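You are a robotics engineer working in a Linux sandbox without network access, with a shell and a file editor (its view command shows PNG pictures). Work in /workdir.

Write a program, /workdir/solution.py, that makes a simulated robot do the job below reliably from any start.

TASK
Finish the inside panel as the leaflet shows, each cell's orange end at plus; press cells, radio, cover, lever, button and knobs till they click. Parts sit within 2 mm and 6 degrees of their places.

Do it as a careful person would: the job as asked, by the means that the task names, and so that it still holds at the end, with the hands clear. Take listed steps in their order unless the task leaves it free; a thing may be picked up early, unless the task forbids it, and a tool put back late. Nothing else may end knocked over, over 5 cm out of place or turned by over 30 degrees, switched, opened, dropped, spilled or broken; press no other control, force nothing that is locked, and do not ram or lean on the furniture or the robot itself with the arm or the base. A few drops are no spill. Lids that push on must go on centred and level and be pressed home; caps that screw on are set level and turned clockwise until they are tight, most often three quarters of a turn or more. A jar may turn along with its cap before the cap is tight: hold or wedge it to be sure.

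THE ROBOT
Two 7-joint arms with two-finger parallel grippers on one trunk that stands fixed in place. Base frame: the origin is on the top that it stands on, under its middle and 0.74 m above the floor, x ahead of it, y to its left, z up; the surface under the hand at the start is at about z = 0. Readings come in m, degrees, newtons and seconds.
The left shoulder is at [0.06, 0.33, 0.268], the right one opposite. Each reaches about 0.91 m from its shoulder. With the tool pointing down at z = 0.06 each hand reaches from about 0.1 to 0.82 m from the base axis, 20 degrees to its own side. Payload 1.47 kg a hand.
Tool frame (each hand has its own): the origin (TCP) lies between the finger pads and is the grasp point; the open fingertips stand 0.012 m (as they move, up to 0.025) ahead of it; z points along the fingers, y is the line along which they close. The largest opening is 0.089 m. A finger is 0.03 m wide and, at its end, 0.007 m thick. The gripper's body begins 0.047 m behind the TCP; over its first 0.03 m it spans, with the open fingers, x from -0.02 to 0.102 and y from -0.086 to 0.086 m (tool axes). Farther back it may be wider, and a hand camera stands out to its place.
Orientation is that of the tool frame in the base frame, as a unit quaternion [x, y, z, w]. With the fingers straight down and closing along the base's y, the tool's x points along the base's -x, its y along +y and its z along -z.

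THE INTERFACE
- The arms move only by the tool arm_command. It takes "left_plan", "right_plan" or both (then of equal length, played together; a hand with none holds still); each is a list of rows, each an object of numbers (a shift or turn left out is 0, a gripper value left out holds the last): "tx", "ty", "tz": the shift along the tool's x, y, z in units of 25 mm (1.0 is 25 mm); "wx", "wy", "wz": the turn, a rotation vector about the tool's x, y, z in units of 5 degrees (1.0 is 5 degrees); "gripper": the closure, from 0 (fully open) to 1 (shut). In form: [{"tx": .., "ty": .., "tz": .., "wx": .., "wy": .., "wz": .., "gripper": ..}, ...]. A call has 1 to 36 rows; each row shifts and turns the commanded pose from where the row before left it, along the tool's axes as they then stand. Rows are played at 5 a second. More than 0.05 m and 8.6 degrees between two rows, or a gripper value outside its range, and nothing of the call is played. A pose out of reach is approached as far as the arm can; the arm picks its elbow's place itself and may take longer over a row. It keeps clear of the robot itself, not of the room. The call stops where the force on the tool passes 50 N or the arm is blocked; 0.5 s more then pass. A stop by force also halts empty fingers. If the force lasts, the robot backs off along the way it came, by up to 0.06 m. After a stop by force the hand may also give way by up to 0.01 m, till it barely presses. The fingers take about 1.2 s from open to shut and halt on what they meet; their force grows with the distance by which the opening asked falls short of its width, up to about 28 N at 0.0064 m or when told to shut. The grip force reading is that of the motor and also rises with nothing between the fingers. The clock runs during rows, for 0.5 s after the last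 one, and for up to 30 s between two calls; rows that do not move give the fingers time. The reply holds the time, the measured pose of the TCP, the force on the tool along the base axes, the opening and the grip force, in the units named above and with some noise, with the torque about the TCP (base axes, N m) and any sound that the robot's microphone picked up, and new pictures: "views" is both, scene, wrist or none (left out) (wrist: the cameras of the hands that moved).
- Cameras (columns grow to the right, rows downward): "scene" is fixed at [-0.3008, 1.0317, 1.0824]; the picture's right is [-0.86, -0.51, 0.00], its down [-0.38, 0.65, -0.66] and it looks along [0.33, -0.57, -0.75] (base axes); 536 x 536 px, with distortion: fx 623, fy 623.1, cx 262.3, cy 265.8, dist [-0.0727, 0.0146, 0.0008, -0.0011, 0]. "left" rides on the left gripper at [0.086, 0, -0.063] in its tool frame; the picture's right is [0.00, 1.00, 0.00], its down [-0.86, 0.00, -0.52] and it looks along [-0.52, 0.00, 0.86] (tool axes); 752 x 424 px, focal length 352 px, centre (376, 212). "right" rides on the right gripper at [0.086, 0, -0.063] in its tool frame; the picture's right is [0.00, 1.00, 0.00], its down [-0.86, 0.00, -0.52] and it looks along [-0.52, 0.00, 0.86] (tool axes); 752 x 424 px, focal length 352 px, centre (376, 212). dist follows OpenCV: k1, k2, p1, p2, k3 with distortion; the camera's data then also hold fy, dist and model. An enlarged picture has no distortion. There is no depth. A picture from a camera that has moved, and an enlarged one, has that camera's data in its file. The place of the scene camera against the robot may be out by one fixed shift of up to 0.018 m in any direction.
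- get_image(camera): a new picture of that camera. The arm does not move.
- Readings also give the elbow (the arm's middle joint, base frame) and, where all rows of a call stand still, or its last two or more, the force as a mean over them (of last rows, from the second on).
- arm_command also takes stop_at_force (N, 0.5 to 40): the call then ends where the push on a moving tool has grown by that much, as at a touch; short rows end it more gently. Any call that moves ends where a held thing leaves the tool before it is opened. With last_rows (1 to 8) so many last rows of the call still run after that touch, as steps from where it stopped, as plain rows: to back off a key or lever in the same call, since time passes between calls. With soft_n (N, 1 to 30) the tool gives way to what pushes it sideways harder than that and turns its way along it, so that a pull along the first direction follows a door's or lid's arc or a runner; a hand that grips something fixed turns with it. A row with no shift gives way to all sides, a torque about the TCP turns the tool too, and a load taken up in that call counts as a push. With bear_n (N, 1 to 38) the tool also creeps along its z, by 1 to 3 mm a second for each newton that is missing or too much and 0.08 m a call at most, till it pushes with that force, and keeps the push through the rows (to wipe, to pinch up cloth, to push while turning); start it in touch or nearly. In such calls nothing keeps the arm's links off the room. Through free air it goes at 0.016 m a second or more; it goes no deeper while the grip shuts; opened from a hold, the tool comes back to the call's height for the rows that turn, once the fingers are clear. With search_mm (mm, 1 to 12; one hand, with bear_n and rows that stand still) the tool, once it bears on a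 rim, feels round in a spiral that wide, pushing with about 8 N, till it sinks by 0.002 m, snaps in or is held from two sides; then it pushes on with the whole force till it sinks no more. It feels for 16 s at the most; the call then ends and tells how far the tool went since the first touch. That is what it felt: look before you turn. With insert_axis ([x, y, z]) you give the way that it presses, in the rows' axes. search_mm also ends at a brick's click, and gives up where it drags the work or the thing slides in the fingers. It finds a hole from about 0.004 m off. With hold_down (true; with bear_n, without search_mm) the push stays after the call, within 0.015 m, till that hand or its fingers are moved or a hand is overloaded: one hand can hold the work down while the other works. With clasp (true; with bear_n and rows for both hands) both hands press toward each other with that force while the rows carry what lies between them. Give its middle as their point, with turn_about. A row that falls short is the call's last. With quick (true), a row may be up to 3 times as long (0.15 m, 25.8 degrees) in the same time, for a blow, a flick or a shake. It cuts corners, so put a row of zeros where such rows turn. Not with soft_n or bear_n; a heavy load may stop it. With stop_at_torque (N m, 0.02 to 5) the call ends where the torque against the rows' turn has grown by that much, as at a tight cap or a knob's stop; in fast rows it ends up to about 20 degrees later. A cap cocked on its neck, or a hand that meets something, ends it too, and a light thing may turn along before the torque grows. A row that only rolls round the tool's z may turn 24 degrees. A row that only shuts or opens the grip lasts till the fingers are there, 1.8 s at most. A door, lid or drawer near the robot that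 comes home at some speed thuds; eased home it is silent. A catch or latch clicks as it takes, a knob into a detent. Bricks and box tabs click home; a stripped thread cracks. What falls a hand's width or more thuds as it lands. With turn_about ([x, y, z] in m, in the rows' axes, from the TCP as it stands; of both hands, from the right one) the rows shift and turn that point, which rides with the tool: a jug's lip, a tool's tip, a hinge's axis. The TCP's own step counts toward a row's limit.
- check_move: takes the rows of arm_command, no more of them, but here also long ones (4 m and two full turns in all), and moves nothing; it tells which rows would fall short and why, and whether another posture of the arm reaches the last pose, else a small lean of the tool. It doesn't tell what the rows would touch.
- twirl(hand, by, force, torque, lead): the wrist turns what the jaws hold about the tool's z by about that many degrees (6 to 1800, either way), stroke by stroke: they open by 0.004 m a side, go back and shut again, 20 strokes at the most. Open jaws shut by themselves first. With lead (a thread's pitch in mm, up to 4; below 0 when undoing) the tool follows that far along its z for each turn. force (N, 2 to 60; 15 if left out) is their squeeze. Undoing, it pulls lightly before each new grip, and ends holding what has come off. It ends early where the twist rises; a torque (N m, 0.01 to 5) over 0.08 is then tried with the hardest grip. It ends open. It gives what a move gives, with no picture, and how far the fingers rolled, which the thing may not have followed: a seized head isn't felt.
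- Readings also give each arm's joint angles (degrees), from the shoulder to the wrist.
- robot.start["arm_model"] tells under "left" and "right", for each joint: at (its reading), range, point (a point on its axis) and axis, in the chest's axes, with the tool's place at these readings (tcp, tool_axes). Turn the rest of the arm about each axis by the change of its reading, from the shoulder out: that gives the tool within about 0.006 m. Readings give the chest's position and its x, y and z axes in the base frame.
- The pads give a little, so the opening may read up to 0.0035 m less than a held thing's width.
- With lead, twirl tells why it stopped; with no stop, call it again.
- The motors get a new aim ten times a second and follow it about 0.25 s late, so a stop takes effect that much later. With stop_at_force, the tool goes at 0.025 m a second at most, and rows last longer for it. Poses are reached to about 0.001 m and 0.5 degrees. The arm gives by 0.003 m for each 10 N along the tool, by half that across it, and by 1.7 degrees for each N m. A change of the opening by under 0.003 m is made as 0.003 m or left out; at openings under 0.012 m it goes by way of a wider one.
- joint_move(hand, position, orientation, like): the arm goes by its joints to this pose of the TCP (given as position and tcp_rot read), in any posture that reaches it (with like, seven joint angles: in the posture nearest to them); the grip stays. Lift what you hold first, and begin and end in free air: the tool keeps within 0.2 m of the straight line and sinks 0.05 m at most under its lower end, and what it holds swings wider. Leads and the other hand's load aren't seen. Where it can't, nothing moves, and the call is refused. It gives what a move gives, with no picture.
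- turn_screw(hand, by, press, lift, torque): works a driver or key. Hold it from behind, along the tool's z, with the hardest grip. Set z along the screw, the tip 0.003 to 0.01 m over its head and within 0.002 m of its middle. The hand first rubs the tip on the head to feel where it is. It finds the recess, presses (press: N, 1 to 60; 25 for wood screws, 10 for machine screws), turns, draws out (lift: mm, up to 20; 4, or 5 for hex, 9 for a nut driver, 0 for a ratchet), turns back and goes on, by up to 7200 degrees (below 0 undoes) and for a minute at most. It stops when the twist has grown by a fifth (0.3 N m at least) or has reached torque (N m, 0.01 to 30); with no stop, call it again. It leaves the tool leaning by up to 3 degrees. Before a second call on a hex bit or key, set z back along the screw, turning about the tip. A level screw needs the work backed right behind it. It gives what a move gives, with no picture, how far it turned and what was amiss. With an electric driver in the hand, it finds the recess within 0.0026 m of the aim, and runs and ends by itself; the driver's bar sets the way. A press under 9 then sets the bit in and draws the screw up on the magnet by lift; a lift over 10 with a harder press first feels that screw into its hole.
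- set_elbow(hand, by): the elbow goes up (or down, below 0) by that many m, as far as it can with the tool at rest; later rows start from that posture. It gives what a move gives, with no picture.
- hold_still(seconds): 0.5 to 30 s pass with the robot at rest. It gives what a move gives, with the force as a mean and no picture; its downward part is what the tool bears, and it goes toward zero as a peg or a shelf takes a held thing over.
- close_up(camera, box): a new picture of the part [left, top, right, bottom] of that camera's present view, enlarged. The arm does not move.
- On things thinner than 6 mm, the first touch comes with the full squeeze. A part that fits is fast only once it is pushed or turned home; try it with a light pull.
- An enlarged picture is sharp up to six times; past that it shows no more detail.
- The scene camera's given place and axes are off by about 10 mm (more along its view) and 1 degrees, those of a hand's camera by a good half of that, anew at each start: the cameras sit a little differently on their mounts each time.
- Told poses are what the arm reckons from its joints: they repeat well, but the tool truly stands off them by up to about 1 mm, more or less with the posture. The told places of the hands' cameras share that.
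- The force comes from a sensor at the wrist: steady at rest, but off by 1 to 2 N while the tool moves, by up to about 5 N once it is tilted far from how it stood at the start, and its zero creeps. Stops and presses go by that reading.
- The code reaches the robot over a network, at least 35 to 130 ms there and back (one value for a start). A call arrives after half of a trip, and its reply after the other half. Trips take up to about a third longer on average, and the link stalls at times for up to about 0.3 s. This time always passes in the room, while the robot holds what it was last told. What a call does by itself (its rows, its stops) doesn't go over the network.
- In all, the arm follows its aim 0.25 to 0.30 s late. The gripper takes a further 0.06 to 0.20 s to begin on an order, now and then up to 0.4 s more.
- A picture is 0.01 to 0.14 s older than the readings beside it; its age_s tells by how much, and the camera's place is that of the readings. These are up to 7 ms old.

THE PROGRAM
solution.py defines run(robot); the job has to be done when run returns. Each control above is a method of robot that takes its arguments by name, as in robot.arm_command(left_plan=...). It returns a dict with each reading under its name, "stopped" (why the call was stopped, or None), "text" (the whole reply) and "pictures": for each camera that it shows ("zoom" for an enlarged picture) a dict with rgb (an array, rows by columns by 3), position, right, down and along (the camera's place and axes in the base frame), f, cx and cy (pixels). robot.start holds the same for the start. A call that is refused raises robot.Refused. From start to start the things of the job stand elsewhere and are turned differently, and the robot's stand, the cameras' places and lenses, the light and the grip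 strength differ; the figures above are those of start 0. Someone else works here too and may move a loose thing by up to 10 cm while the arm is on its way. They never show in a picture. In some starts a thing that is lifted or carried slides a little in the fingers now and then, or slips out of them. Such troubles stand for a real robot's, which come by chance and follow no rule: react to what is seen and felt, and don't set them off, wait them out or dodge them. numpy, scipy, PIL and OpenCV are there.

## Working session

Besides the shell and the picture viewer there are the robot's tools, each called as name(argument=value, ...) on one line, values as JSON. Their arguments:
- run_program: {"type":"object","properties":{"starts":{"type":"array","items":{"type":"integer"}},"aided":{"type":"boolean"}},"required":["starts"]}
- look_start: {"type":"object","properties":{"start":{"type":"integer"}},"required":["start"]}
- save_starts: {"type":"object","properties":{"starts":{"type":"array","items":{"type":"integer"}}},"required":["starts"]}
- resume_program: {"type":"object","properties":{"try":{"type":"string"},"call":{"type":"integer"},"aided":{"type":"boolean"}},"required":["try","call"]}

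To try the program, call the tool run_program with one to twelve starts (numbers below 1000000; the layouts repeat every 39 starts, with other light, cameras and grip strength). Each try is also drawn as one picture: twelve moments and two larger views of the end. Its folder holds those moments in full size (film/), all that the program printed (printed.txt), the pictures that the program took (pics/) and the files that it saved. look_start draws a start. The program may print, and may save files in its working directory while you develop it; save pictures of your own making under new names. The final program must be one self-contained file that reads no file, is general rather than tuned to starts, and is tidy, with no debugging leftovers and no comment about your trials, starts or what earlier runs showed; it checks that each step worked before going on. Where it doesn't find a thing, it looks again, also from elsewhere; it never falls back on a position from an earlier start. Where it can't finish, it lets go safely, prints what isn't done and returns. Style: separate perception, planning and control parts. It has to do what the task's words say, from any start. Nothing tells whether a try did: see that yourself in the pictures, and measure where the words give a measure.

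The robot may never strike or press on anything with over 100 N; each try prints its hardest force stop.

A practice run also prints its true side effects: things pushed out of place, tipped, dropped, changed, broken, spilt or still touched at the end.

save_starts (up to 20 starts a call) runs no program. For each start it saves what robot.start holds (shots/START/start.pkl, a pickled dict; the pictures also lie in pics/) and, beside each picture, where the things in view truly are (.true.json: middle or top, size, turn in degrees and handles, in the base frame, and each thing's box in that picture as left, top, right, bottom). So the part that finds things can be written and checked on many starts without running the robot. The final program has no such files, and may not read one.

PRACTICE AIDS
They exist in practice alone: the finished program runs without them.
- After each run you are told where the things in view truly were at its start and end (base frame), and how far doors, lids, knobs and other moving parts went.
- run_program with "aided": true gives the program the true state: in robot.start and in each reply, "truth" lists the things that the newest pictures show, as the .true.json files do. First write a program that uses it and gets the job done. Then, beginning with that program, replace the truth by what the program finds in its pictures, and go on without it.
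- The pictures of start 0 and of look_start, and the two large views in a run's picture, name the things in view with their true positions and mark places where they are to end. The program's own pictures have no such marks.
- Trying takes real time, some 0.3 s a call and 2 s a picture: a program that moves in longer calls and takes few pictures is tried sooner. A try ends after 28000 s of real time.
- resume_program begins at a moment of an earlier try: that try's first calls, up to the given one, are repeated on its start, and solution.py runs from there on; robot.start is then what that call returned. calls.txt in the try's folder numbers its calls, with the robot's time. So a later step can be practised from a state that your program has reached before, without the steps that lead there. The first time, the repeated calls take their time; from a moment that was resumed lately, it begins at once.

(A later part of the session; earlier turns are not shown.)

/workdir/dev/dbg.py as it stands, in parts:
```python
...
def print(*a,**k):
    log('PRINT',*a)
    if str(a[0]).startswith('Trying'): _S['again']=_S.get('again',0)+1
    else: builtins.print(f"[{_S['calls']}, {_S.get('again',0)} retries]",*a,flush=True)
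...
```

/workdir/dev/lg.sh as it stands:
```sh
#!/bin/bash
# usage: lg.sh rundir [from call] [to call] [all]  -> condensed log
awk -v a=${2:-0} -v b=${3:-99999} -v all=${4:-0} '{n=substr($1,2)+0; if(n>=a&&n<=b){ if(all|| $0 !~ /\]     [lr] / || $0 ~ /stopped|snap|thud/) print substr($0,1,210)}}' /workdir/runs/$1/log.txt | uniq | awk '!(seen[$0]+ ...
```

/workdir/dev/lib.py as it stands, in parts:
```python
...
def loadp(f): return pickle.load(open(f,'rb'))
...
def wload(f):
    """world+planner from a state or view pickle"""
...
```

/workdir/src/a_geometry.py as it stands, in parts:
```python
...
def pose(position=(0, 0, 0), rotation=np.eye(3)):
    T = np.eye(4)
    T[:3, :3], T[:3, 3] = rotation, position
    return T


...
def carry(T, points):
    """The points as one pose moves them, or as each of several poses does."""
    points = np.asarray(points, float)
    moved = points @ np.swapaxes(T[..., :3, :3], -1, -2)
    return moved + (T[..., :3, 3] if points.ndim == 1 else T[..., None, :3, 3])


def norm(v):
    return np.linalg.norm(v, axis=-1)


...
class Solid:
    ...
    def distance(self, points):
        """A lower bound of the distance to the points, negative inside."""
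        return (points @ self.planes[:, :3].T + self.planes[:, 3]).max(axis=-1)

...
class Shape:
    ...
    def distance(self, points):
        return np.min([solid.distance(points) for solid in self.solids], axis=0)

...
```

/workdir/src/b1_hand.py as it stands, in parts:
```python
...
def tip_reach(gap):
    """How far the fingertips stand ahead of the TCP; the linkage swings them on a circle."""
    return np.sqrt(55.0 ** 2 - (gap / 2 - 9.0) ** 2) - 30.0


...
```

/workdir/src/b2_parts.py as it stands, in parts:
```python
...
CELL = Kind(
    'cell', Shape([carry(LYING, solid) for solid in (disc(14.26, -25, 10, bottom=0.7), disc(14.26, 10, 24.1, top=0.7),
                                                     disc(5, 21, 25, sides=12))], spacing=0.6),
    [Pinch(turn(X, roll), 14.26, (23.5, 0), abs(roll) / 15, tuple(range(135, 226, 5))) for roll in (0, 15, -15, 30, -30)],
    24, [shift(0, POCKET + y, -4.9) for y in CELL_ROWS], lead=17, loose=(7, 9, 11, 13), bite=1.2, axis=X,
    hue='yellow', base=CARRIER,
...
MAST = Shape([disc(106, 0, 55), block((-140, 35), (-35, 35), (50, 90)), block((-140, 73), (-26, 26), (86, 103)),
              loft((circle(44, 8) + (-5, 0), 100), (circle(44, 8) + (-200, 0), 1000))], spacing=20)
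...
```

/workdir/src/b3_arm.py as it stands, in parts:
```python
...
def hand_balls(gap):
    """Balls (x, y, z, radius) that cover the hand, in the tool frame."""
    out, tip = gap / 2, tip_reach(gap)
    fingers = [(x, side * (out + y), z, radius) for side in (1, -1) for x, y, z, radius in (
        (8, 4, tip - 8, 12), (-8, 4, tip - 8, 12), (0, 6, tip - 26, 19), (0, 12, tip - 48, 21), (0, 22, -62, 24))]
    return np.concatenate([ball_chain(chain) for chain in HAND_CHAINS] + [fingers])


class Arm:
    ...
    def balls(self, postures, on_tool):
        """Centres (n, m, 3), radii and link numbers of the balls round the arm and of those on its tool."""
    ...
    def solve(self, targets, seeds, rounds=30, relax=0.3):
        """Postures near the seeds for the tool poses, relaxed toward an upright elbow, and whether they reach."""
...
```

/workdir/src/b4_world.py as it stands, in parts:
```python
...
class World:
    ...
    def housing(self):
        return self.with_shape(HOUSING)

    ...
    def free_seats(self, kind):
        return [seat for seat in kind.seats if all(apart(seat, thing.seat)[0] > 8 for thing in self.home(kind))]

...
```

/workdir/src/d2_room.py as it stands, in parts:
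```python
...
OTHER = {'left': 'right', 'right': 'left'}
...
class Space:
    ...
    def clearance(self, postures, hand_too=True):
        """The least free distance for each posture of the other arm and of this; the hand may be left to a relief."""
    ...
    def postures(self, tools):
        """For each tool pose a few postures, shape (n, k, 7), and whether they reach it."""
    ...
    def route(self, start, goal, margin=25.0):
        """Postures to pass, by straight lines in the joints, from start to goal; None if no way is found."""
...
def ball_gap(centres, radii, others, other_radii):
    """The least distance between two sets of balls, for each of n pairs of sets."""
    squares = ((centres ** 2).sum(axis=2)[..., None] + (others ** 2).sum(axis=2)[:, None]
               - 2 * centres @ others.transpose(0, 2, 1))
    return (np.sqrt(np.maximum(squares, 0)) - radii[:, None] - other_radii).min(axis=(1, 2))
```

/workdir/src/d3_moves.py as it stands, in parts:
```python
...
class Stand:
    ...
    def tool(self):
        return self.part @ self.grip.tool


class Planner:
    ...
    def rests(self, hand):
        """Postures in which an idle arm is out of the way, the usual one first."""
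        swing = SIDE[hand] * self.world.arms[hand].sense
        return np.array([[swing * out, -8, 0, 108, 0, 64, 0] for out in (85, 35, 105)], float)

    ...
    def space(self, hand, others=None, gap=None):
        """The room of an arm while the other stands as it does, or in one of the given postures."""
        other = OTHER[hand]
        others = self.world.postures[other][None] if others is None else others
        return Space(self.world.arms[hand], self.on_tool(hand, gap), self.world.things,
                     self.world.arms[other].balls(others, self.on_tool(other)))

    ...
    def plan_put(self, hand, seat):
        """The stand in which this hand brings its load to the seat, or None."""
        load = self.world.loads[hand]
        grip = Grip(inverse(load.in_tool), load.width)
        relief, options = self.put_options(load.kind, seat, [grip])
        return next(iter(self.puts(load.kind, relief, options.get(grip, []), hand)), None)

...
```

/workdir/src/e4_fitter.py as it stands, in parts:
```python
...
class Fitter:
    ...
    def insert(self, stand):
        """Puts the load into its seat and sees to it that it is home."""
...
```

View /workdir/dev/m1.png

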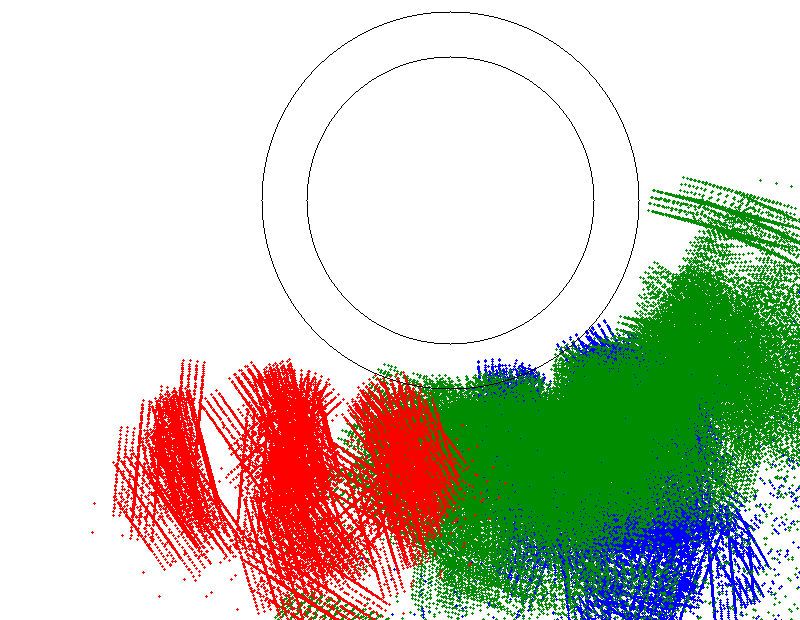

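```bash
cd /workdir; cat > dev/t_col3.py <<'EOF'
exec(open('/workdir/dev/lib.py').read())
W=World(loadp('shots/2/start.pkl'));foot=W.arms['left'].foot;P=Planner(W)
for h in OTHER: W.gaps[h]=28;W.postures[h]=P.rests(h)[0]
new=[r for r in loadp('runs/028_start78/recs.pkl') if r['k']>2]
own=[dict(r,hand='left') for r in loadp('runs/027_start2/recs.pkl') if r['k']>2 and r['gap']==35 and r['tilt']<40]
T=np.array([[-.41,-.88,.24,17.4],[-.76,.48,.44,232],[-.5,0,-.86,50.1],[0,0,0,1]]);T[:3,:3]=Rotation.from_matrix(T[:3,:3]).as_matrix()
new.insert(0,dict(hand='left',gap=34,tilt=30,roll=0,off=0,T=T,why='FAIL',postures={'left':np.array([112.9,-27.7,3.5,173.,0.3,64.1,-3.])}))
for r in new+own:
    h=r['hand'];A=W.arms[h];q,ok=A.solve(r['T'][None],r['postures'][h][None],relax=0)
    c,ra,l=A.balls(q,hand_balls(float(r['gap'])));c=c[0];s=''
    for nm,i,o in(('01-567',l<=1,(l>=5)&(l<7)),('0-h',l==0,l==7),('1-h',l==1,l==7),('2-h',l==2,l==7),('34-h',np.isin(l,(3,4)),l==7),('2-56',l==2,(l>=5)&(l<7))):
        s+=f' {nm} {ball_gap(c[None,i],ra[i],c[None,o],ra[o])[0]:4.0f}'
    D=MAST.distance(c)-ra;D[l<2]=999
    print(h[0],r['tilt'],r['roll'],r['off'],'r',round(norm(carry(r['T'],(0,0,24))[:2]-foot[:2])),s,'mast',round(D.min()),l[D.argmin()],'J',q[0,[0,1,3]].round(),r['why'][:6])
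EOF
OMP_NUM_THREADS=1 python3 dev/t_col3.py | cut -c1-150
```

```text
l 30 0 0 r 95  01-567   68 0-h   32 1-h   47 2-h  100 34-h  236 2-56   58 mast 50 7 J [113. -25. 174.] FAIL
l 25 0 -25 r 94  01-567   36 0-h   24 1-h   36 2-h   98 34-h  244 2-56   39 mast 92 7 J [122. -30. 181.] the ar
l 25 0 0 r 85  01-567   34 0-h   26 1-h   31 2-h   98 34-h  241 2-56   38 mast 51 7 J [114. -31. 181.] the ar
l 25 0 20 r 81  01-567   34 0-h   29 1-h   34 2-h  101 34-h  239 2-56   37 mast 33 7 J [103. -34. 181.] the ar
l 25 0 40 r 86  01-567   34 0-h   35 1-h   41 2-h  109 34-h  241 2-56   33 mast 42 7 J [ 92. -35. 181.] the ar
l 25 0 60 r 95  01-567   30 0-h   50 1-h   53 2-h  114 34-h  243 2-56   29 mast 45 7 J [ 83. -38. 181.] the ar
l 25 0 80 r 119  01-567   24 0-h   57 1-h   66 2-h  121 34-h  247 2-56   23 mast 54 7 J [ 79. -39. 181.] the ar
l 25 180 40 r 115  01-567   45 0-h   12 1-h   16 2-h  105 34-h  228 2-56   40 mast 61 7 J [101. -26. 178.] the ar
l 25 180 60 r 99  01-567   30 0-h   26 1-h   25 2-h  112 34-h  222 2-56   27 mast 78 7 J [ 86. -37. 181.] the ar
l 25 180 80 r 119  01-567   24 0-h   56 1-h   62 2-h  120 34-h  238 2-56   22 mast 55 7 J [ 80. -39. 181.] the ar
l 35 0 40 r 82  01-567   63 0-h   10 1-h   43 2-h  118 34-h  246 2-56   55 mast 59 7 J [ 88. -17. 175.] the ar
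l 35 0 60 r 88  01-567   46 0-h   12 1-h   41 2-h  120 34-h  246 2-56   44 mast 71 6 J [ 78. -20. 178.] the ar
l 35 0 80 r 112  01-567   31 0-h   28 1-h   53 2-h  125 34-h  247 2-56   30 mast 79 6 J [ 72. -21. 179.] the ar
l 35 180 40 r 98  01-567   70 0-h   11 1-h   13 2-h   96 34-h  220 2-56   60 mast 50 6 J [101. -14. 173.] the ar
l 35 180 60 r 93  01-567   48 0-h   10 1-h   12 2-h  106 34-h  219 2-56   44 mast 67 6 J [ 82. -19. 177.] the ar
l 35 180 80 r 112  01-567   31 0-h   25 1-h   35 2-h  125 34-h  229 2-56   28 mast 79 6 J [ 73. -21. 179.] the ar
l 25 0 40 r 98  01-567   34 0-h   27 1-h   40 2-h  113 34-h  245 2-56   32 mast 50 7 J [116. -31. 181.] the ar
l 25 0 60 r 105  01-567   29 0-h   45 1-h   53 2-h  118 34-h  247 2-56   28 mast 33 7 J [107. -34. 181.] the ar
l 25 0 80 r 123  01-567   23 0-h   56 1-h   67 2-h  123 34-h  248 2-56   23 mast 33 7 J [101. -37. 181.] the ar
l 25 180 40 r 117  01-567   47 0-h   14 1-h   17 2-h  106 34-h  229 2-56   42 mast 66 6 J [123. -25. 178.] the ar
l 25 180 60 r 107  01-567   29 0-h   27 1-h   28 2-h  117 34-h  227 2-56   26 mast 70 7 J [109. -33. 181.] the ar
l 25 180 80 r 123  01-567   23 0-h   55 1-h   64 2-h  121 34-h  242 2-56   21 mast 60 7 J [103. -37. 181.] the ar
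l 35 0 60 r 100  01-567   53 0-h   24 1-h   52 2-h  127 34-h  247 2-56   51 mast 48 7 J [103. -18. 176.] the ar
l 35 0 80 r 108  01-567   28 0-h   24 1-h   49 2-h  121 34-h  247 2-56   25 mast 73 6 J [ 95. -22. 179.] the ar
l 35 180 60 r 101  01-567   53 0-h   18 1-h   20 2-h  111 34-h  223 2-56   50 mast 59 6 J [105. -17. 176.] the ar
l 35 180 80 r 110  01-567   30 0-h   24 1-h   33 2-h  124 34-h  228 2-56   28 mast 72 6 J [ 94. -22. 179.] the ar
r 25 0 60 r 95  01-567  273 0-h  395 1-h  406 2-h  419 34-h  246 2-56  199 mast 44 5 J [ 92.  28. 120.] the ar
r 25 0 80 r 119  01-567  274 0-h  408 1-h  418 2-h  417 34-h  250 2-56  200 mast 62 5 J [ 88.  27. 120.] the ar
r 25 180 60 r 99  01-567  269 0-h  420 1-h  423 2-h  414 34-h  244 2-56  193 mast 44 5 J [ 86.  28. 122.] the ar
r 25 180 80 r 119  01-567  273 0-h  421 1-h  423 2-h  412 34-h  250 2-56  196 mast 68 5 J [ 82.  27. 121.] the ar
r 35 180 40 r 99  01-567  270 0-h  389 1-h  377 2-h  342 34-h  237 2-56  178 mast 46 6 J [ 49.  39. 117.] the ar
l 15 0 0 r 100  01-567   34 0-h   64 1-h   55 2-h   94 34-h  235 2-56   38 mast 78 7 J [ 59. -51. 181.] the ar
l 15 0 25 r 108  01-567   34 0-h   67 1-h   61 2-h  108 34-h  242 2-56   38 mast 92 7 J [ 51. -48. 181.] the ar
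l 15 0 -25 r 110  01-567   34 0-h   67 1-h   62 2-h   95 34-h  244 2-56   38 mast 37 7 J [ 67. -47. 181.] the ar
l 15 0 50 r 124  01-567   34 0-h   81 1-h   77 2-h  120 34-h  248 2-56   33 mast 98 7 J [ 44. -45. 181.] the ar
l 15 0 -50 r 120  01-567   34 0-h   82 1-h   76 2-h   97 34-h  248 2-56   38 mast 19 7 J [ 74. -48. 181.] the ar
l 15 180 0 r 141  01-567   42 0-h    3 1-h   10 2-h  101 34-h  232 2-56   43 mast 86 6 J [ 41. -32. 179.] the ar
l 15 180 25 r 133  01-567   33 0-h   13 1-h   18 2-h  102 34-h  234 2-56   33 mast 98 7 J [ 60. -35. 181.] the ar
l 15 180 -25 r 138  01-567   34 0-h   12 1-h   18 2-h   85 34-h  237 2-56   38 mast 73 7 J [ 58. -33. 181.] the ar
l 15 180 50 r 120  01-567   34 0-h   50 1-h   47 2-h  115 34-h  230 2-56   32 mast 101 7 J [ 46. -48. 181.] the ar
l 15 180 -50 r 138  01-567   34 0-h   49 1-h   51 2-h   83 34-h  247 2-56   38 mast 57 7 J [ 70. -37. 181.] joint 
l 30 0 0 r 81  01-567   51 0-h   21 1-h   36 2-h  104 34-h  244 2-56   48 mast 88 6 J [ 60. -23. 178.] the ar
l 30 0 25 r 87  01-567   52 0-h   17 1-h   40 2-h  109 34-h  246 2-56   48 mast 119 6 J [ 50. -23. 177.] the ar
l 30 0 -25 r 77  01-567   43 0-h    8 1-h   31 2-h   96 34-h  241 2-56   43 mast 67 7 J [ 71. -25. 179.] the ar
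l 30 0 50 r 97  01-567   42 0-h   19 1-h   44 2-h  119 34-h  247 2-56   39 mast 136 7 J [ 36. -24. 179.] the ar
l 30 0 -50 r 91  01-567   40 0-h   14 1-h   38 2-h   96 34-h  246 2-56   42 mast 58 7 J [ 83. -26. 180.] the ar
l 30 180 25 r 102  01-567   64 0-h    2 1-h    5 2-h   87 34-h  221 2-56   53 mast 109 6 J [ 58. -19. 175.] the ar
l 30 180 -25 r 104  01-567   68 0-h    4 1-h    7 2-h   77 34-h  222 2-56   58 mast 62 6 J [ 61. -19. 174.] the ar
l 30 180 50 r 97  01-567   41 0-h    6 1-h    9 2-h  102 34-h  221 2-56   35 mast 136 7 J [ 40. -24. 179.] the ar
l 30 180 -50 r 99  01-567   47 0-h    8 1-h   10 2-h   64 34-h  222 2-56   46 mast 70 6 J [ 78. -24. 178.] the ar
l 38 0 0 r 79  01-567   85 0-h   21 1-h   53 2-h  117 34-h  245 2-56   68 mast 68 6 J [ 60. -11. 171.] the ar
l 38 0 25 r 88  01-567   88 0-h   20 1-h   59 2-h  121 34-h  246 2-56   69 mast 110 6 J [ 51. -10. 170.] the ar
l 38 0 -25 r 78  01-567   79 0-h   10 1-h   50 2-h  112 34-h  246 2-56   65 mast 53 6 J [ 72. -12. 172.] the ar
l 38 0 50 r 95  01-567   74 0-h   19 1-h   57 2-h  128 34-h  246 2-56   65 mast 136 7 J [ 33. -12. 172.] the ar
l 38 0 -50 r 87  01-567   72 0-h   11 1-h   50 2-h  109 34-h  246 2-56   61 mast 53 6 J [ 85. -13. 174.] the ar
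l 38 180 25 r 89  01-567   86 0-h    6 1-h    8 2-h   85 34-h  217 2-56   66 mast 109 6 J [ 56. -10. 170.] the ar
l 38 180 -25 r 87  01-567   87 0-h    4 1-h    6 2-h   75 34-h  216 2-56   70 mast 51 6 J [ 67. -10. 170.] the ar
l 38 180 50 r 95  01-567   70 0-h   14 1-h   16 2-h  101 34-h  220 2-56   62 mast 136 7 J [ 39. -12. 172.] the ar
l 38 180 -50 r 88  01-567   73 0-h    7 1-h    9 2-h   65 34-h  218 2-56   61 mast 53 6 J [ 83. -13. 173.] the ar
```

```bash
cd /workdir; cat > dev/t_col4.py <<'EOF'
exec(open('/workdir/dev/lib.py').read())
from scipy.optimize import least_squares
W=World(loadp('shots/2/start.pkl'));foot=W.arms['left'].foot
new=[r for r in loadp('runs/028_start78/recs.pkl') if r['k']>2 and 'body' in r['why']]
own=[dict(r,hand='left') for r in loadp('runs/027_start2/recs.pkl') if r['k']>2 and 'body' in r['why']]
oth=[dict(r,hand='right') for r in loadp(glob.glob('runs/020*/recs.pkl')[0]) if r['kind']=='other' and r['k']>2 and 'body' in r['why']]
T=np.array([[-.41,-.88,.24,17.4],[-.76,.48,.44,232],[-.5,0,-.86,50.1],[0,0,0,1]]);T[:3,:3]=Rotation.from_matrix(T[:3,:3]).as_matrix()
recs=[dict(hand='left',gap=34,T=T)]+new+own+oth
Ts=np.array([r['T'] for r in recs]);Ts[:,:3,3]-=foot;G=np.array([float(r['gap']) for r in recs]);isown=np.array([r['hand']=='left' for r in recs])
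def terms(p):
    x0,z0,z1,a,b,R,a2,z2,R2,yb,zb,Rb,xc,zc,Rc=p
    def d(loc):
        P=np.einsum('nij,nj->ni',Ts[:,:3,:3],loc)+Ts[:,:3,3];return np.sqrt((P[:,0]-x0)**2+P[:,1]**2+(P[:,2]-np.clip(P[:,2],z0,z1))**2)
    o=np.zeros(len(G));tip=tip_reach(G)
    f=np.min([d(np.c_[o,s*(G/2+a),tip-b]) for s in(1,-1)],0)-R
    f2=np.min([d(np.c_[o,s*(G/2+a2),tip-z2]) for s in(1,-1)],0)-R2
    bd=np.min([d(np.c_[o,s*yb+o,o-zb]) for s in(1,-1)],0)-Rb
    c=d(np.c_[o+xc,o,o-zc])-Rc
    return np.array([f,f2,bd,c])
def res(p):
    m=terms(p).min(0);return np.r_[np.where(m<0,m*2,np.where(isown,m*.3,m)),.05*(p-p0)]
best=None
for z0 in(40,60,80):
  for x0 in (-5,-20):
    p0=np.array([x0,z0,120,5,12,95,10,45,100,30,-(-70),105,92,82,90.])
    s=least_squares(res,p0,loss='soft_l1',f_scale=1.5)
    if best is None or s.cost<best.cost: best=s
print(best.cost,best.x.round(1));t=terms(best.x)
print('fail',t[:,0].round());m=t.min(0)
print('own',np.percentile(m[isown],[0,10,25,50,75,90,100]).round(1),'other',np.percentile(m[~isown],[0,10,25,50,75,90,100]).round(1),np.bincount(t.argmin(0)))
EOF
OMP_NUM_THREADS=1 python3 dev/t_col4.py | cut -c1-150
```

```text
492.77116197132716 [ 11.5  87.2 120.9  -0.9  11.2 102.3   6.9  46.5  94.9  29.9  81.1 109.1  80.4  86.1  88.2]
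fail [ 15.  32.  46. 137.]
own [-4.1 -0.4  1.1  3.3  7.6 17.3 26.6] other [-5.3 -1.5 -0.4  1.4  3.3  5.8 56.6] [80  1 35 15]
```

```bash
cd /workdir; grep "would fall" runs/028_start78/printed.txt | head -1; cat >> dev/t_col4.py <<'EOF'
for k,r in enumerate(recs[:33]):
    tip=carry(Ts[k],[(0,s*(G[k]/2),tip_reach(G[k])-11) for s in(1,-1)]);j=tip[:,0].argmin()
    if m[k]>4 : print(r['hand'][0],r.get('tilt'),r.get('roll'),r.get('off'),t[:,k].round(),'rear finger',tip[j].round())
EOF
OMP_NUM_THREADS=1 python3 dev/t_col4.py | cut -c1-150 | tail -n +4
```

```text
[0, 0 retries] left hand would fall (row 6: the arm would meet the robot's body; short by 0.003 m and 0.0 degrees; no clear posture reaches the last pose from here; it does with the tool turned by [-5.0, 13.0, 5.0] degrees about the base axes)
l None None None [ 15.  32.  46. 137.] rear finger [-54. -84.  38.]
l 25 0 -25 [ 19.  24.  29. 128.] rear finger [-49. -79.  19.]
l 25 0 0 [ 14.  20.  26. 122.] rear finger [-48. -77.  19.]
l 25 0 20 [  7.   9.  13. 112.] rear finger [-46. -78.  19.]
l 25 0 40 [  7.   6.   4. 106.] rear finger [-46. -88.  19.]
l 25 180 40 [31. 33. 31. 17.] rear finger [ -57. -114.   19.]
l 35 0 40 [  6.   9.  16. 114.] rear finger [-43. -86.  18.]
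l 35 180 40 [18. 24. 30. 16.] rear finger [ -50. -100.   18.]
l 35 180 60 [10.  9.  8. 12.] rear finger [-44. -99.  18.]
l 25 0 40 [ 20.  20.  19. 122.] rear finger [-84. -73.  19.]
l 25 0 60 [ 22.  17.   9. 110.] rear finger [-86. -82.  19.]
l 25 0 80 [ 35.  25.   8. 100.] rear finger [-96. -99.  19.]
l 25 180 40 [36. 38. 37. 22.] rear finger [-97. -86.  19.]
l 25 180 60 [24. 19. 11. 21.] rear finger [-88. -84.  19.]
l 25 180 80 [35. 25.  8. 45.] rear finger [-96. -99.  19.]
l 35 0 60 [ 19.  19.  18. 116.] rear finger [-83. -80.  18.]
l 35 180 60 [20. 20. 19. 23.] rear finger [-83. -81.  18.]
l 35 180 80 [24. 17.  5. 33.] rear finger [-86. -91.  18.]
r 35 180 40 [19. 25. 31. 17.] rear finger [ -50. -101.   18.]
l 15 0 0 [ 16.  17.  14. 113.] rear finger [ 36. -98.  20.]
l 15 0 25 [ 17.  15.   9. 113.] rear finger [  46. -109.   20.]
```

```bash
cd /workdir; python3 - <<'EOF'
s=open('dev/t_col4.py').read()
s=s.replace("x0,z0,z1,a,b,R,a2,z2,R2,yb,zb,Rb,xc,zc,Rc=p","x0,z0,z1,a,b,R,a2,z2,R2,yb,zb,Rb,xc,zc,Rc,x1=p")
s=s.replace("return np.sqrt((P[:,0]-x0)**2+P[:,1]**2+(P[:,2]-np.clip(P[:,2],z0,z1))**2)","A=np.array([x0,0,z0]);B=np.array([x1,0,z1]);u=np.clip((P-A)@(B-A)/((B-A)@(B-A)),0,1);return norm(P-A-u[:,None]*(B-A))")
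s=s.replace("p0=np.array([x0,z0,120,5,12,95,10,45,100,30,-(-70),105,92,82,90.])","p0=np.array([x0-20,z0,100,3,12,95,10,45,95,30,75,105,86,82,90.,10])").replace("(40,60,80)","(30,50,70)").replace("m*.3","m*.5").replace(".05*(p-p0)",".03*(p-p0)")
s=s[:s.index('for k,r in enumerate(recs[:33])')]
s+='''
# how my balls stand to that capsule
p=best.x;A=np.array([p[0],0,p[1]]);B=np.array([p[-1],0,p[2]]);rows=[]
for T,g in zip(Ts,G):
    b=hand_balls(g);P=carry(T,b[:,:3]);u=np.clip((P-A)@(B-A)/((B-A)@(B-A)),0,1);d=norm(P-A-u[:,None]*(B-A))-b[:,3]
    cam=b[:,0]>40;fin=(b[:,2]>-55);rows.append([d[fin].min(),d[~fin&~cam].min(),d[cam].min()])
rows=np.array(rows);w=t.argmin(0)
for j,sel in enumerate((w<=1,w==2,w==3)): print(j,np.percentile(rows[sel&(m<5),j],[0,10,50,90,100]).round())
'''
open('dev/t_col4.py','w').write(s)
EOF
OMP_NUM_THREADS=1 python3 dev/t_col4.py | cut -c1-150
```

```text
367.76126224547056 [-24.1  81.9  85.2  -0.8  13.9 100.4  -7.1 159.1 153.1  50.7  60.7  86.6  83.5  64.7  83.6  14. ]
fail [ -1.  31.  42. 119.]
own [-1.3 -0.2  0.3  1.8  3.4  4.4 27.5] other [-5.  -1.7 -0.5  0.9  2.2  4.2 50.5] [88 10 16 17]
0 [69. 73. 80. 83. 93.]
1 [69. 69. 71. 74. 76.]
2 [60. 62. 67. 69. 71.]
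```

```bash
cd /workdir; dev/lg.sh 026_start80 389 425 1 | cut -c1-150 | grep -v "!!" ; ls runs/026_start80/s04* runs/026_start80/s039*; sed -n '40,80p' dev/lib.py | grep -A14 "def wload"
```

```text
[389 844.7]     l grip 0.87 p [276.2 365.9  68.1] gap 11.5 F [-1.3 -0.8  0.2]   
[390 846.2]     l rows4  p [283.3 365.1 121.3] gap 11.5 F [-0.8 -0.6 -0.6]   
[390 846.2]   plan_press 0s left cost 3.9 tilt 0 w 0.0 open 0 short 0.0 grip [ -0.    0.   24.3   0.  180.    0. ]
[391 847.6]     l grip 1.00 p [283.3 365.1 121.6] gap 0.0 F [-0.9 -0.6 -0.4]   
[392 851.7]     l joint_move p [270.2 366.9 107.7] gap 0.0 F [-1.  -0.7  0.4]   
[393 853.0]     l rows3  p [270.  366.7  87.1] gap 0.0 F [-1.  -0.9  0.1]   
[394 855.4]     l rows10 stop_at_force=14 p [270.7 366.8  77.5] gap 0.0 F [-0.6 -0.6  0.8] stopped in row 9 (  
[395 857.5]     l rows8 stop_at_force=28 p [270.2 366.3  76.4] gap 0.0 F [-2.9 -0.5  3. ] stopped in row 7 ( snap 
[396 858.9]     l rows4  p [269.7 366.1 130.9] gap 0.0 F [-1.1 -0.5 -0.1]   
[396 858.9]   pressed; clicks 1
[396 858.9] ADVANCE thumb knob
[396 858.9]   plan_take 1s right cost 6.4 tilt 0 w 8.2 open 22 short 0.0 grip [ -0.    0.   39.6   0.  180.    0. ]
[397 862.6]     r grip 0.75 p [ 103.1 -830.6  366.1] gap 22.0 F [ 1.  -0.6  0.1]   
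[398 866.7]     l joint_move p [103.5 832.  365.3] gap 0.0 F [-1.5 -0.9  0. ]   
[399 872.3]     r joint_move p [ 566.1 -528.7  301.2] gap 22.0 F [ 1.7 -0.5  0. ]   
[400 875.4]     r joint_move p [352.3 191.8 244.1] gap 22.0 F [ 0.6 -0.2 -0.2]   
[401 876.8]     r joint_move p [264.1 216.4 169.6] gap 22.0 F [ 0.9 -0.3 -0.4]   
[402 877.9]     r joint_move p [219.2 219.8 133.8] gap 22.0 F [ 0.1 -0.9  0. ]   
[403 879.7]     r joint_move p [196.1 220.2 116.2] gap 22.0 F [ 0.7 -0.6 -0.3]   
[404 880.8]     r joint_move p [186.  220.  108.5] gap 22.0 F [ 1.1 -0.4 -0.1]   
[404 880.8] PRINT Trying again: the robot refused joint_move: it found no way there; nothing moved.
[404 880.8] ADVANCE thumb knob
[404 880.8]   plan_take 1s right cost 8.1 tilt 15 w 8.2 open 22 short 0.0 grip [ -6.    0.   41.9   0.  165.    0. ]
[405 883.1]     r joint_move p [184.  199.1 100.3] gap 22.0 F [ 0.8 -0.3 -0.3]   
[406 883.1]   confirm thumb knob [-0.5 -1.   0.  -0.  -0.1  0.2] 0.74 [173.7 217.9  13. ]
[407 885.1]     r rows4  p [180.6 204.5  76.7] gap 22.0 F [ 0.6 -0.4 -0.2]   
[408 887.6]     r rows9 stop_at_force=6 p [176.8 213.1  42. ] gap 22.0 F [ 0.6 -0.1  0.2]   
[409 889.2]     r grip 1.00 p [176.8 212.7  41.6] gap 8.0 F [ 0.7 -0.2  0.3]   
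[410 891.3]     r rows7  p [176.9 212.3  96.9] gap 8.0 F [ 0.5 -0.5 -0.6]   
[411 891.3]   in hand thumb knob [-0.4 -0.4  0.1 -0.7  0.1  0. ] sup 0.71 0.8
[411 891.3] ADVANCE thumb knob
[411 891.3]   plan_put 0s right cost 2.3 tilt 15 w 8.0 open 12 short 0 grip [ -6.5   0.1  41.6   0.1 165.2  -0.8]
[412 893.9]     r joint_move p [196.  253.7 131.2] gap 8.0 F [ 1.1 -0.3 -1. ]   
[413 895.1]     r joint_move p [200.7 262.8 139.8] gap 8.0 F [ 1.1 -0.1 -0.1]   
[413 895.1] PRINT Trying again: the robot refused joint_move: it found no way there; nothing moved.
[413 895.1] ADVANCE thumb knob
[413 895.1]   plan_put 0s None
[413 895.1]   plan_exchange 0s None
[413 895.1]   plan_set_down 3s right cost 2.1 tilt 15 w 8.0 open 16 short 0 grip [ -6.5   0.1  41.6   0.1 165.2  -0.8]
[413 895.1] PRINT Trying again: the robot refused joint_move: it found no way there; nothing moved.
[413 895.1] ADVANCE thumb knob
[413 895.1]   plan_put 0s None
[413 895.1]   plan_exchange 0s None
[413 895.1]   plan_set_down 2s right cost 2.2 tilt 15 w 8.0 open 16 short 0 grip [ -6.5   0.1  41.6   0.1 165.2  -0.8]
[414 904.2]     r joint_move p [231.6 246.3 205.5] gap 8.0 F [ 0.8 -0.1  0.1]   
[415 906.9]     r joint_move p [400.3  36.1  97. ] gap 8.0 F [ 0.4 -0.2  0. ]   
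[416 913.6]     r rows29 stop_at_force=3 p [400.   36.2  41.5] gap 8.0 F [ 0.9 -0.2  0.2] stopped in row 29   
[417 915.1]     r grip 0.82 p [400.   36.2  41.4] gap 16.0 F [ 0.6 -0.2 -0.3]   
[418 916.5]     r rows4  p [399.9  43.8  95.3] gap 16.0 F [ 0.5 -0.4 -0.6]   
[418 916.5] ADVANCE thumb knob
[418 916.5]   plan_look 1s right cost 3.7 tilt 5 w 88.8 open 89 short 0.0 grip [ 416.9   59.   179.4 -153.6  -88.7   -6.7]
[419 919.2]     r grip 0.00 p [400.2  44.   95.2] gap 88.7 F [ 0.5  0.  -0.5]   
[420 920.4]     r joint_move p [417.6  58.8 179.5] gap 88.7 F [ 1.  -0.6 -0.5]   
[421 920.4]   recognise 5s [400.   29.7] [26.8 26.8] ['thumb knob'] -> ('thumb knob', 0.82, False, array([399.8,  30.1,  13. ]), 0, None)
[421 920.4]   plan_take 1s right cost 4.9 tilt 0 w 8.2 open 22 short 0.0 grip [ -0.    0.   39.6 180.    0.    0. ]
[422 928.4]     r grip 0.75 p [417.5  58.8 179.3] gap 22.5 F [ 0.9 -0.5 -0.7]   
[423 929.9]     r joint_move p [400.5  29.8  99.8] gap 22.5 F [ 0.7 -0.2 -0.2]   
[424 929.9]   confirm thumb knob [-0.1 -0.2  0.1 -0.1 -0.1 -0.2] 0.76 [399.7  29.9  13. ]
[425 931.9]     r rows4  p [399.3  30.5  75.4] gap 22.5 F [ 0.5  0.  -0.4]   
runs/026_start80/s0396.pkl
runs/026_start80/s0404.pkl
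runs/026_start80/s0411.pkl
runs/026_start80/s0413.pkl
runs/026_start80/s0418.pkl
runs/026_start80/s0429.pkl
def wload(f):
    """world+planner from a state or view pickle"""
    _dbg();d=loadp(glob.glob(f)[0]);s=d.get('state',d);W=World(loadp('/workdir/shots/0/start.pkl'));_restore(W,s);W.postures=s['postures'];W.gaps=s['gaps'];P=Planner(W);P.refused=s['refused']
    if 'rgb' not in d: return W,P
    v=View.__new__(View);v.tool,v.pose,v.focal,v.centre,v.rgb=d['tool'],d['pose'],d['focal'],d['centre'],cv2.imdecode(d['rgb'],1);v.size=np.array(v.rgb.shape[1::-1])
    v.blockers=[(_SH[n] if isinstance(n,str) else finger_shape(round(2*(n[1]-18))),T) for n,T in d['blockers']]
    if d.get('foreign') is not None:
        v.foreign=cv2.imdecode(d['foreign'],0).astype(np.float32);v.foreign=np.where(v.foreign==255,np.nan,v.foreign/200).astype(np.float32);v.taken=cv2.imdecode(d['taken'],0).astype(np.float32)
    return W,P,v,d
```

```bash
cd /workdir; dev/lg.sh 026_start83 360 366 1 | cut -c1-150; cat > dev/t_route.py <<'EOF'
exec(open('/workdir/dev/lib.py').read())
W,P=wload('runs/026_start79/s0255.pkl');P.refused=[]
st=P.plan_put('left',W.housing.pose@W.free_seats(CELL)[0]);print(W.postures,st.before,st.rest)
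sp=P.space('left');a,b=W.postures['left'],st.before
line=np.linspace(a,b,15);print(sp.clearance(line)[0].round());print(sp.arm.tool(line)[:,:3,3].round().T)
t=time.time();print(sp.route(a,b),time.time()-t)
EOF
OMP_NUM_THREADS=1 python3 dev/t_route.py
```

```text
[360 764.9]   recognise 9s [172. 197.] [31.3 32.2] ['privacy knob', 'thumb knob'] -> ('privacy knob', 0.92, False, array([172.2, 194.6,  13.1]), 0, No
[360 764.9]   plan_take 2s right cost 4.5 tilt 0 w 8.2 open 22 short 0.0 grip [ -0.    0.   38.6 180.    0.    0. ]
[361 777.9]     r grip 0.75 p [ 104.4 -831.5  366.4] gap 22.0 F [-0.5  0.3  0.9]   
[362 780.1]     l joint_move p [417.6 466.7 265.5] gap 88.8 F [ 0.7 -1.2  0.2]   
[363 783.0]     l joint_move p [105.  830.7 366.2] gap 88.8 F [ 1.  -0.6  0.1]   
[363 783.0] PRINT Trying again: no free way for the right arm.
[363 783.0] ADVANCE privacy knob
[363 783.0]   plan_take 1s right cost 5.5 tilt 0 w 8.2 open 22 short 0.0 grip [ -0.    0.   38.6   0.  180.    0. ]
[364 805.2]     r joint_move p [ 594.9 -398.8  247.1] gap 22.0 F [-0.5  0.3  0.8]   
[365 808.2]     r joint_move p [275.9 175.5 146.8] gap 22.0 F [-0.5  0.3  0.9]   
[366 809.4]     r joint_move p [172.3 194.2  97.6] gap 22.0 F [-0.4  0.4  0.6]   
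{'left': array([-18.8,   9.3,   0.7, 131.7,  -0.5,  39.5, -35.6]), 'right': array([-81.8,  -7.9,  -2.9, 107.9,  -0.5,  64.3,   0.4])} [  68.07   26.1     0.01  104.37   -0.38   49.49 -111.57] [-85.  -8.   0. 108.   0.  64.   0.]
[ 52.  53.  55.  34. -27. -37. -50. -41. -23.  -1.  26.  41.  34.  25.  25.]
[[ 486.  507.  524.  535.  540.  540.  534.  521.  503.  478.  447.  411.  369.  322.  271.]
 [ 470.  425.  378.  328.  276.  223.  169.  116.   63.   13.  -36.  -81. -123. -160. -192.]
 [  84.   85.   87.   88.   89.   91.   92.   93.   94.   95.   96.   96.   97.   97.   98.]]
None 8.14780306816101
```

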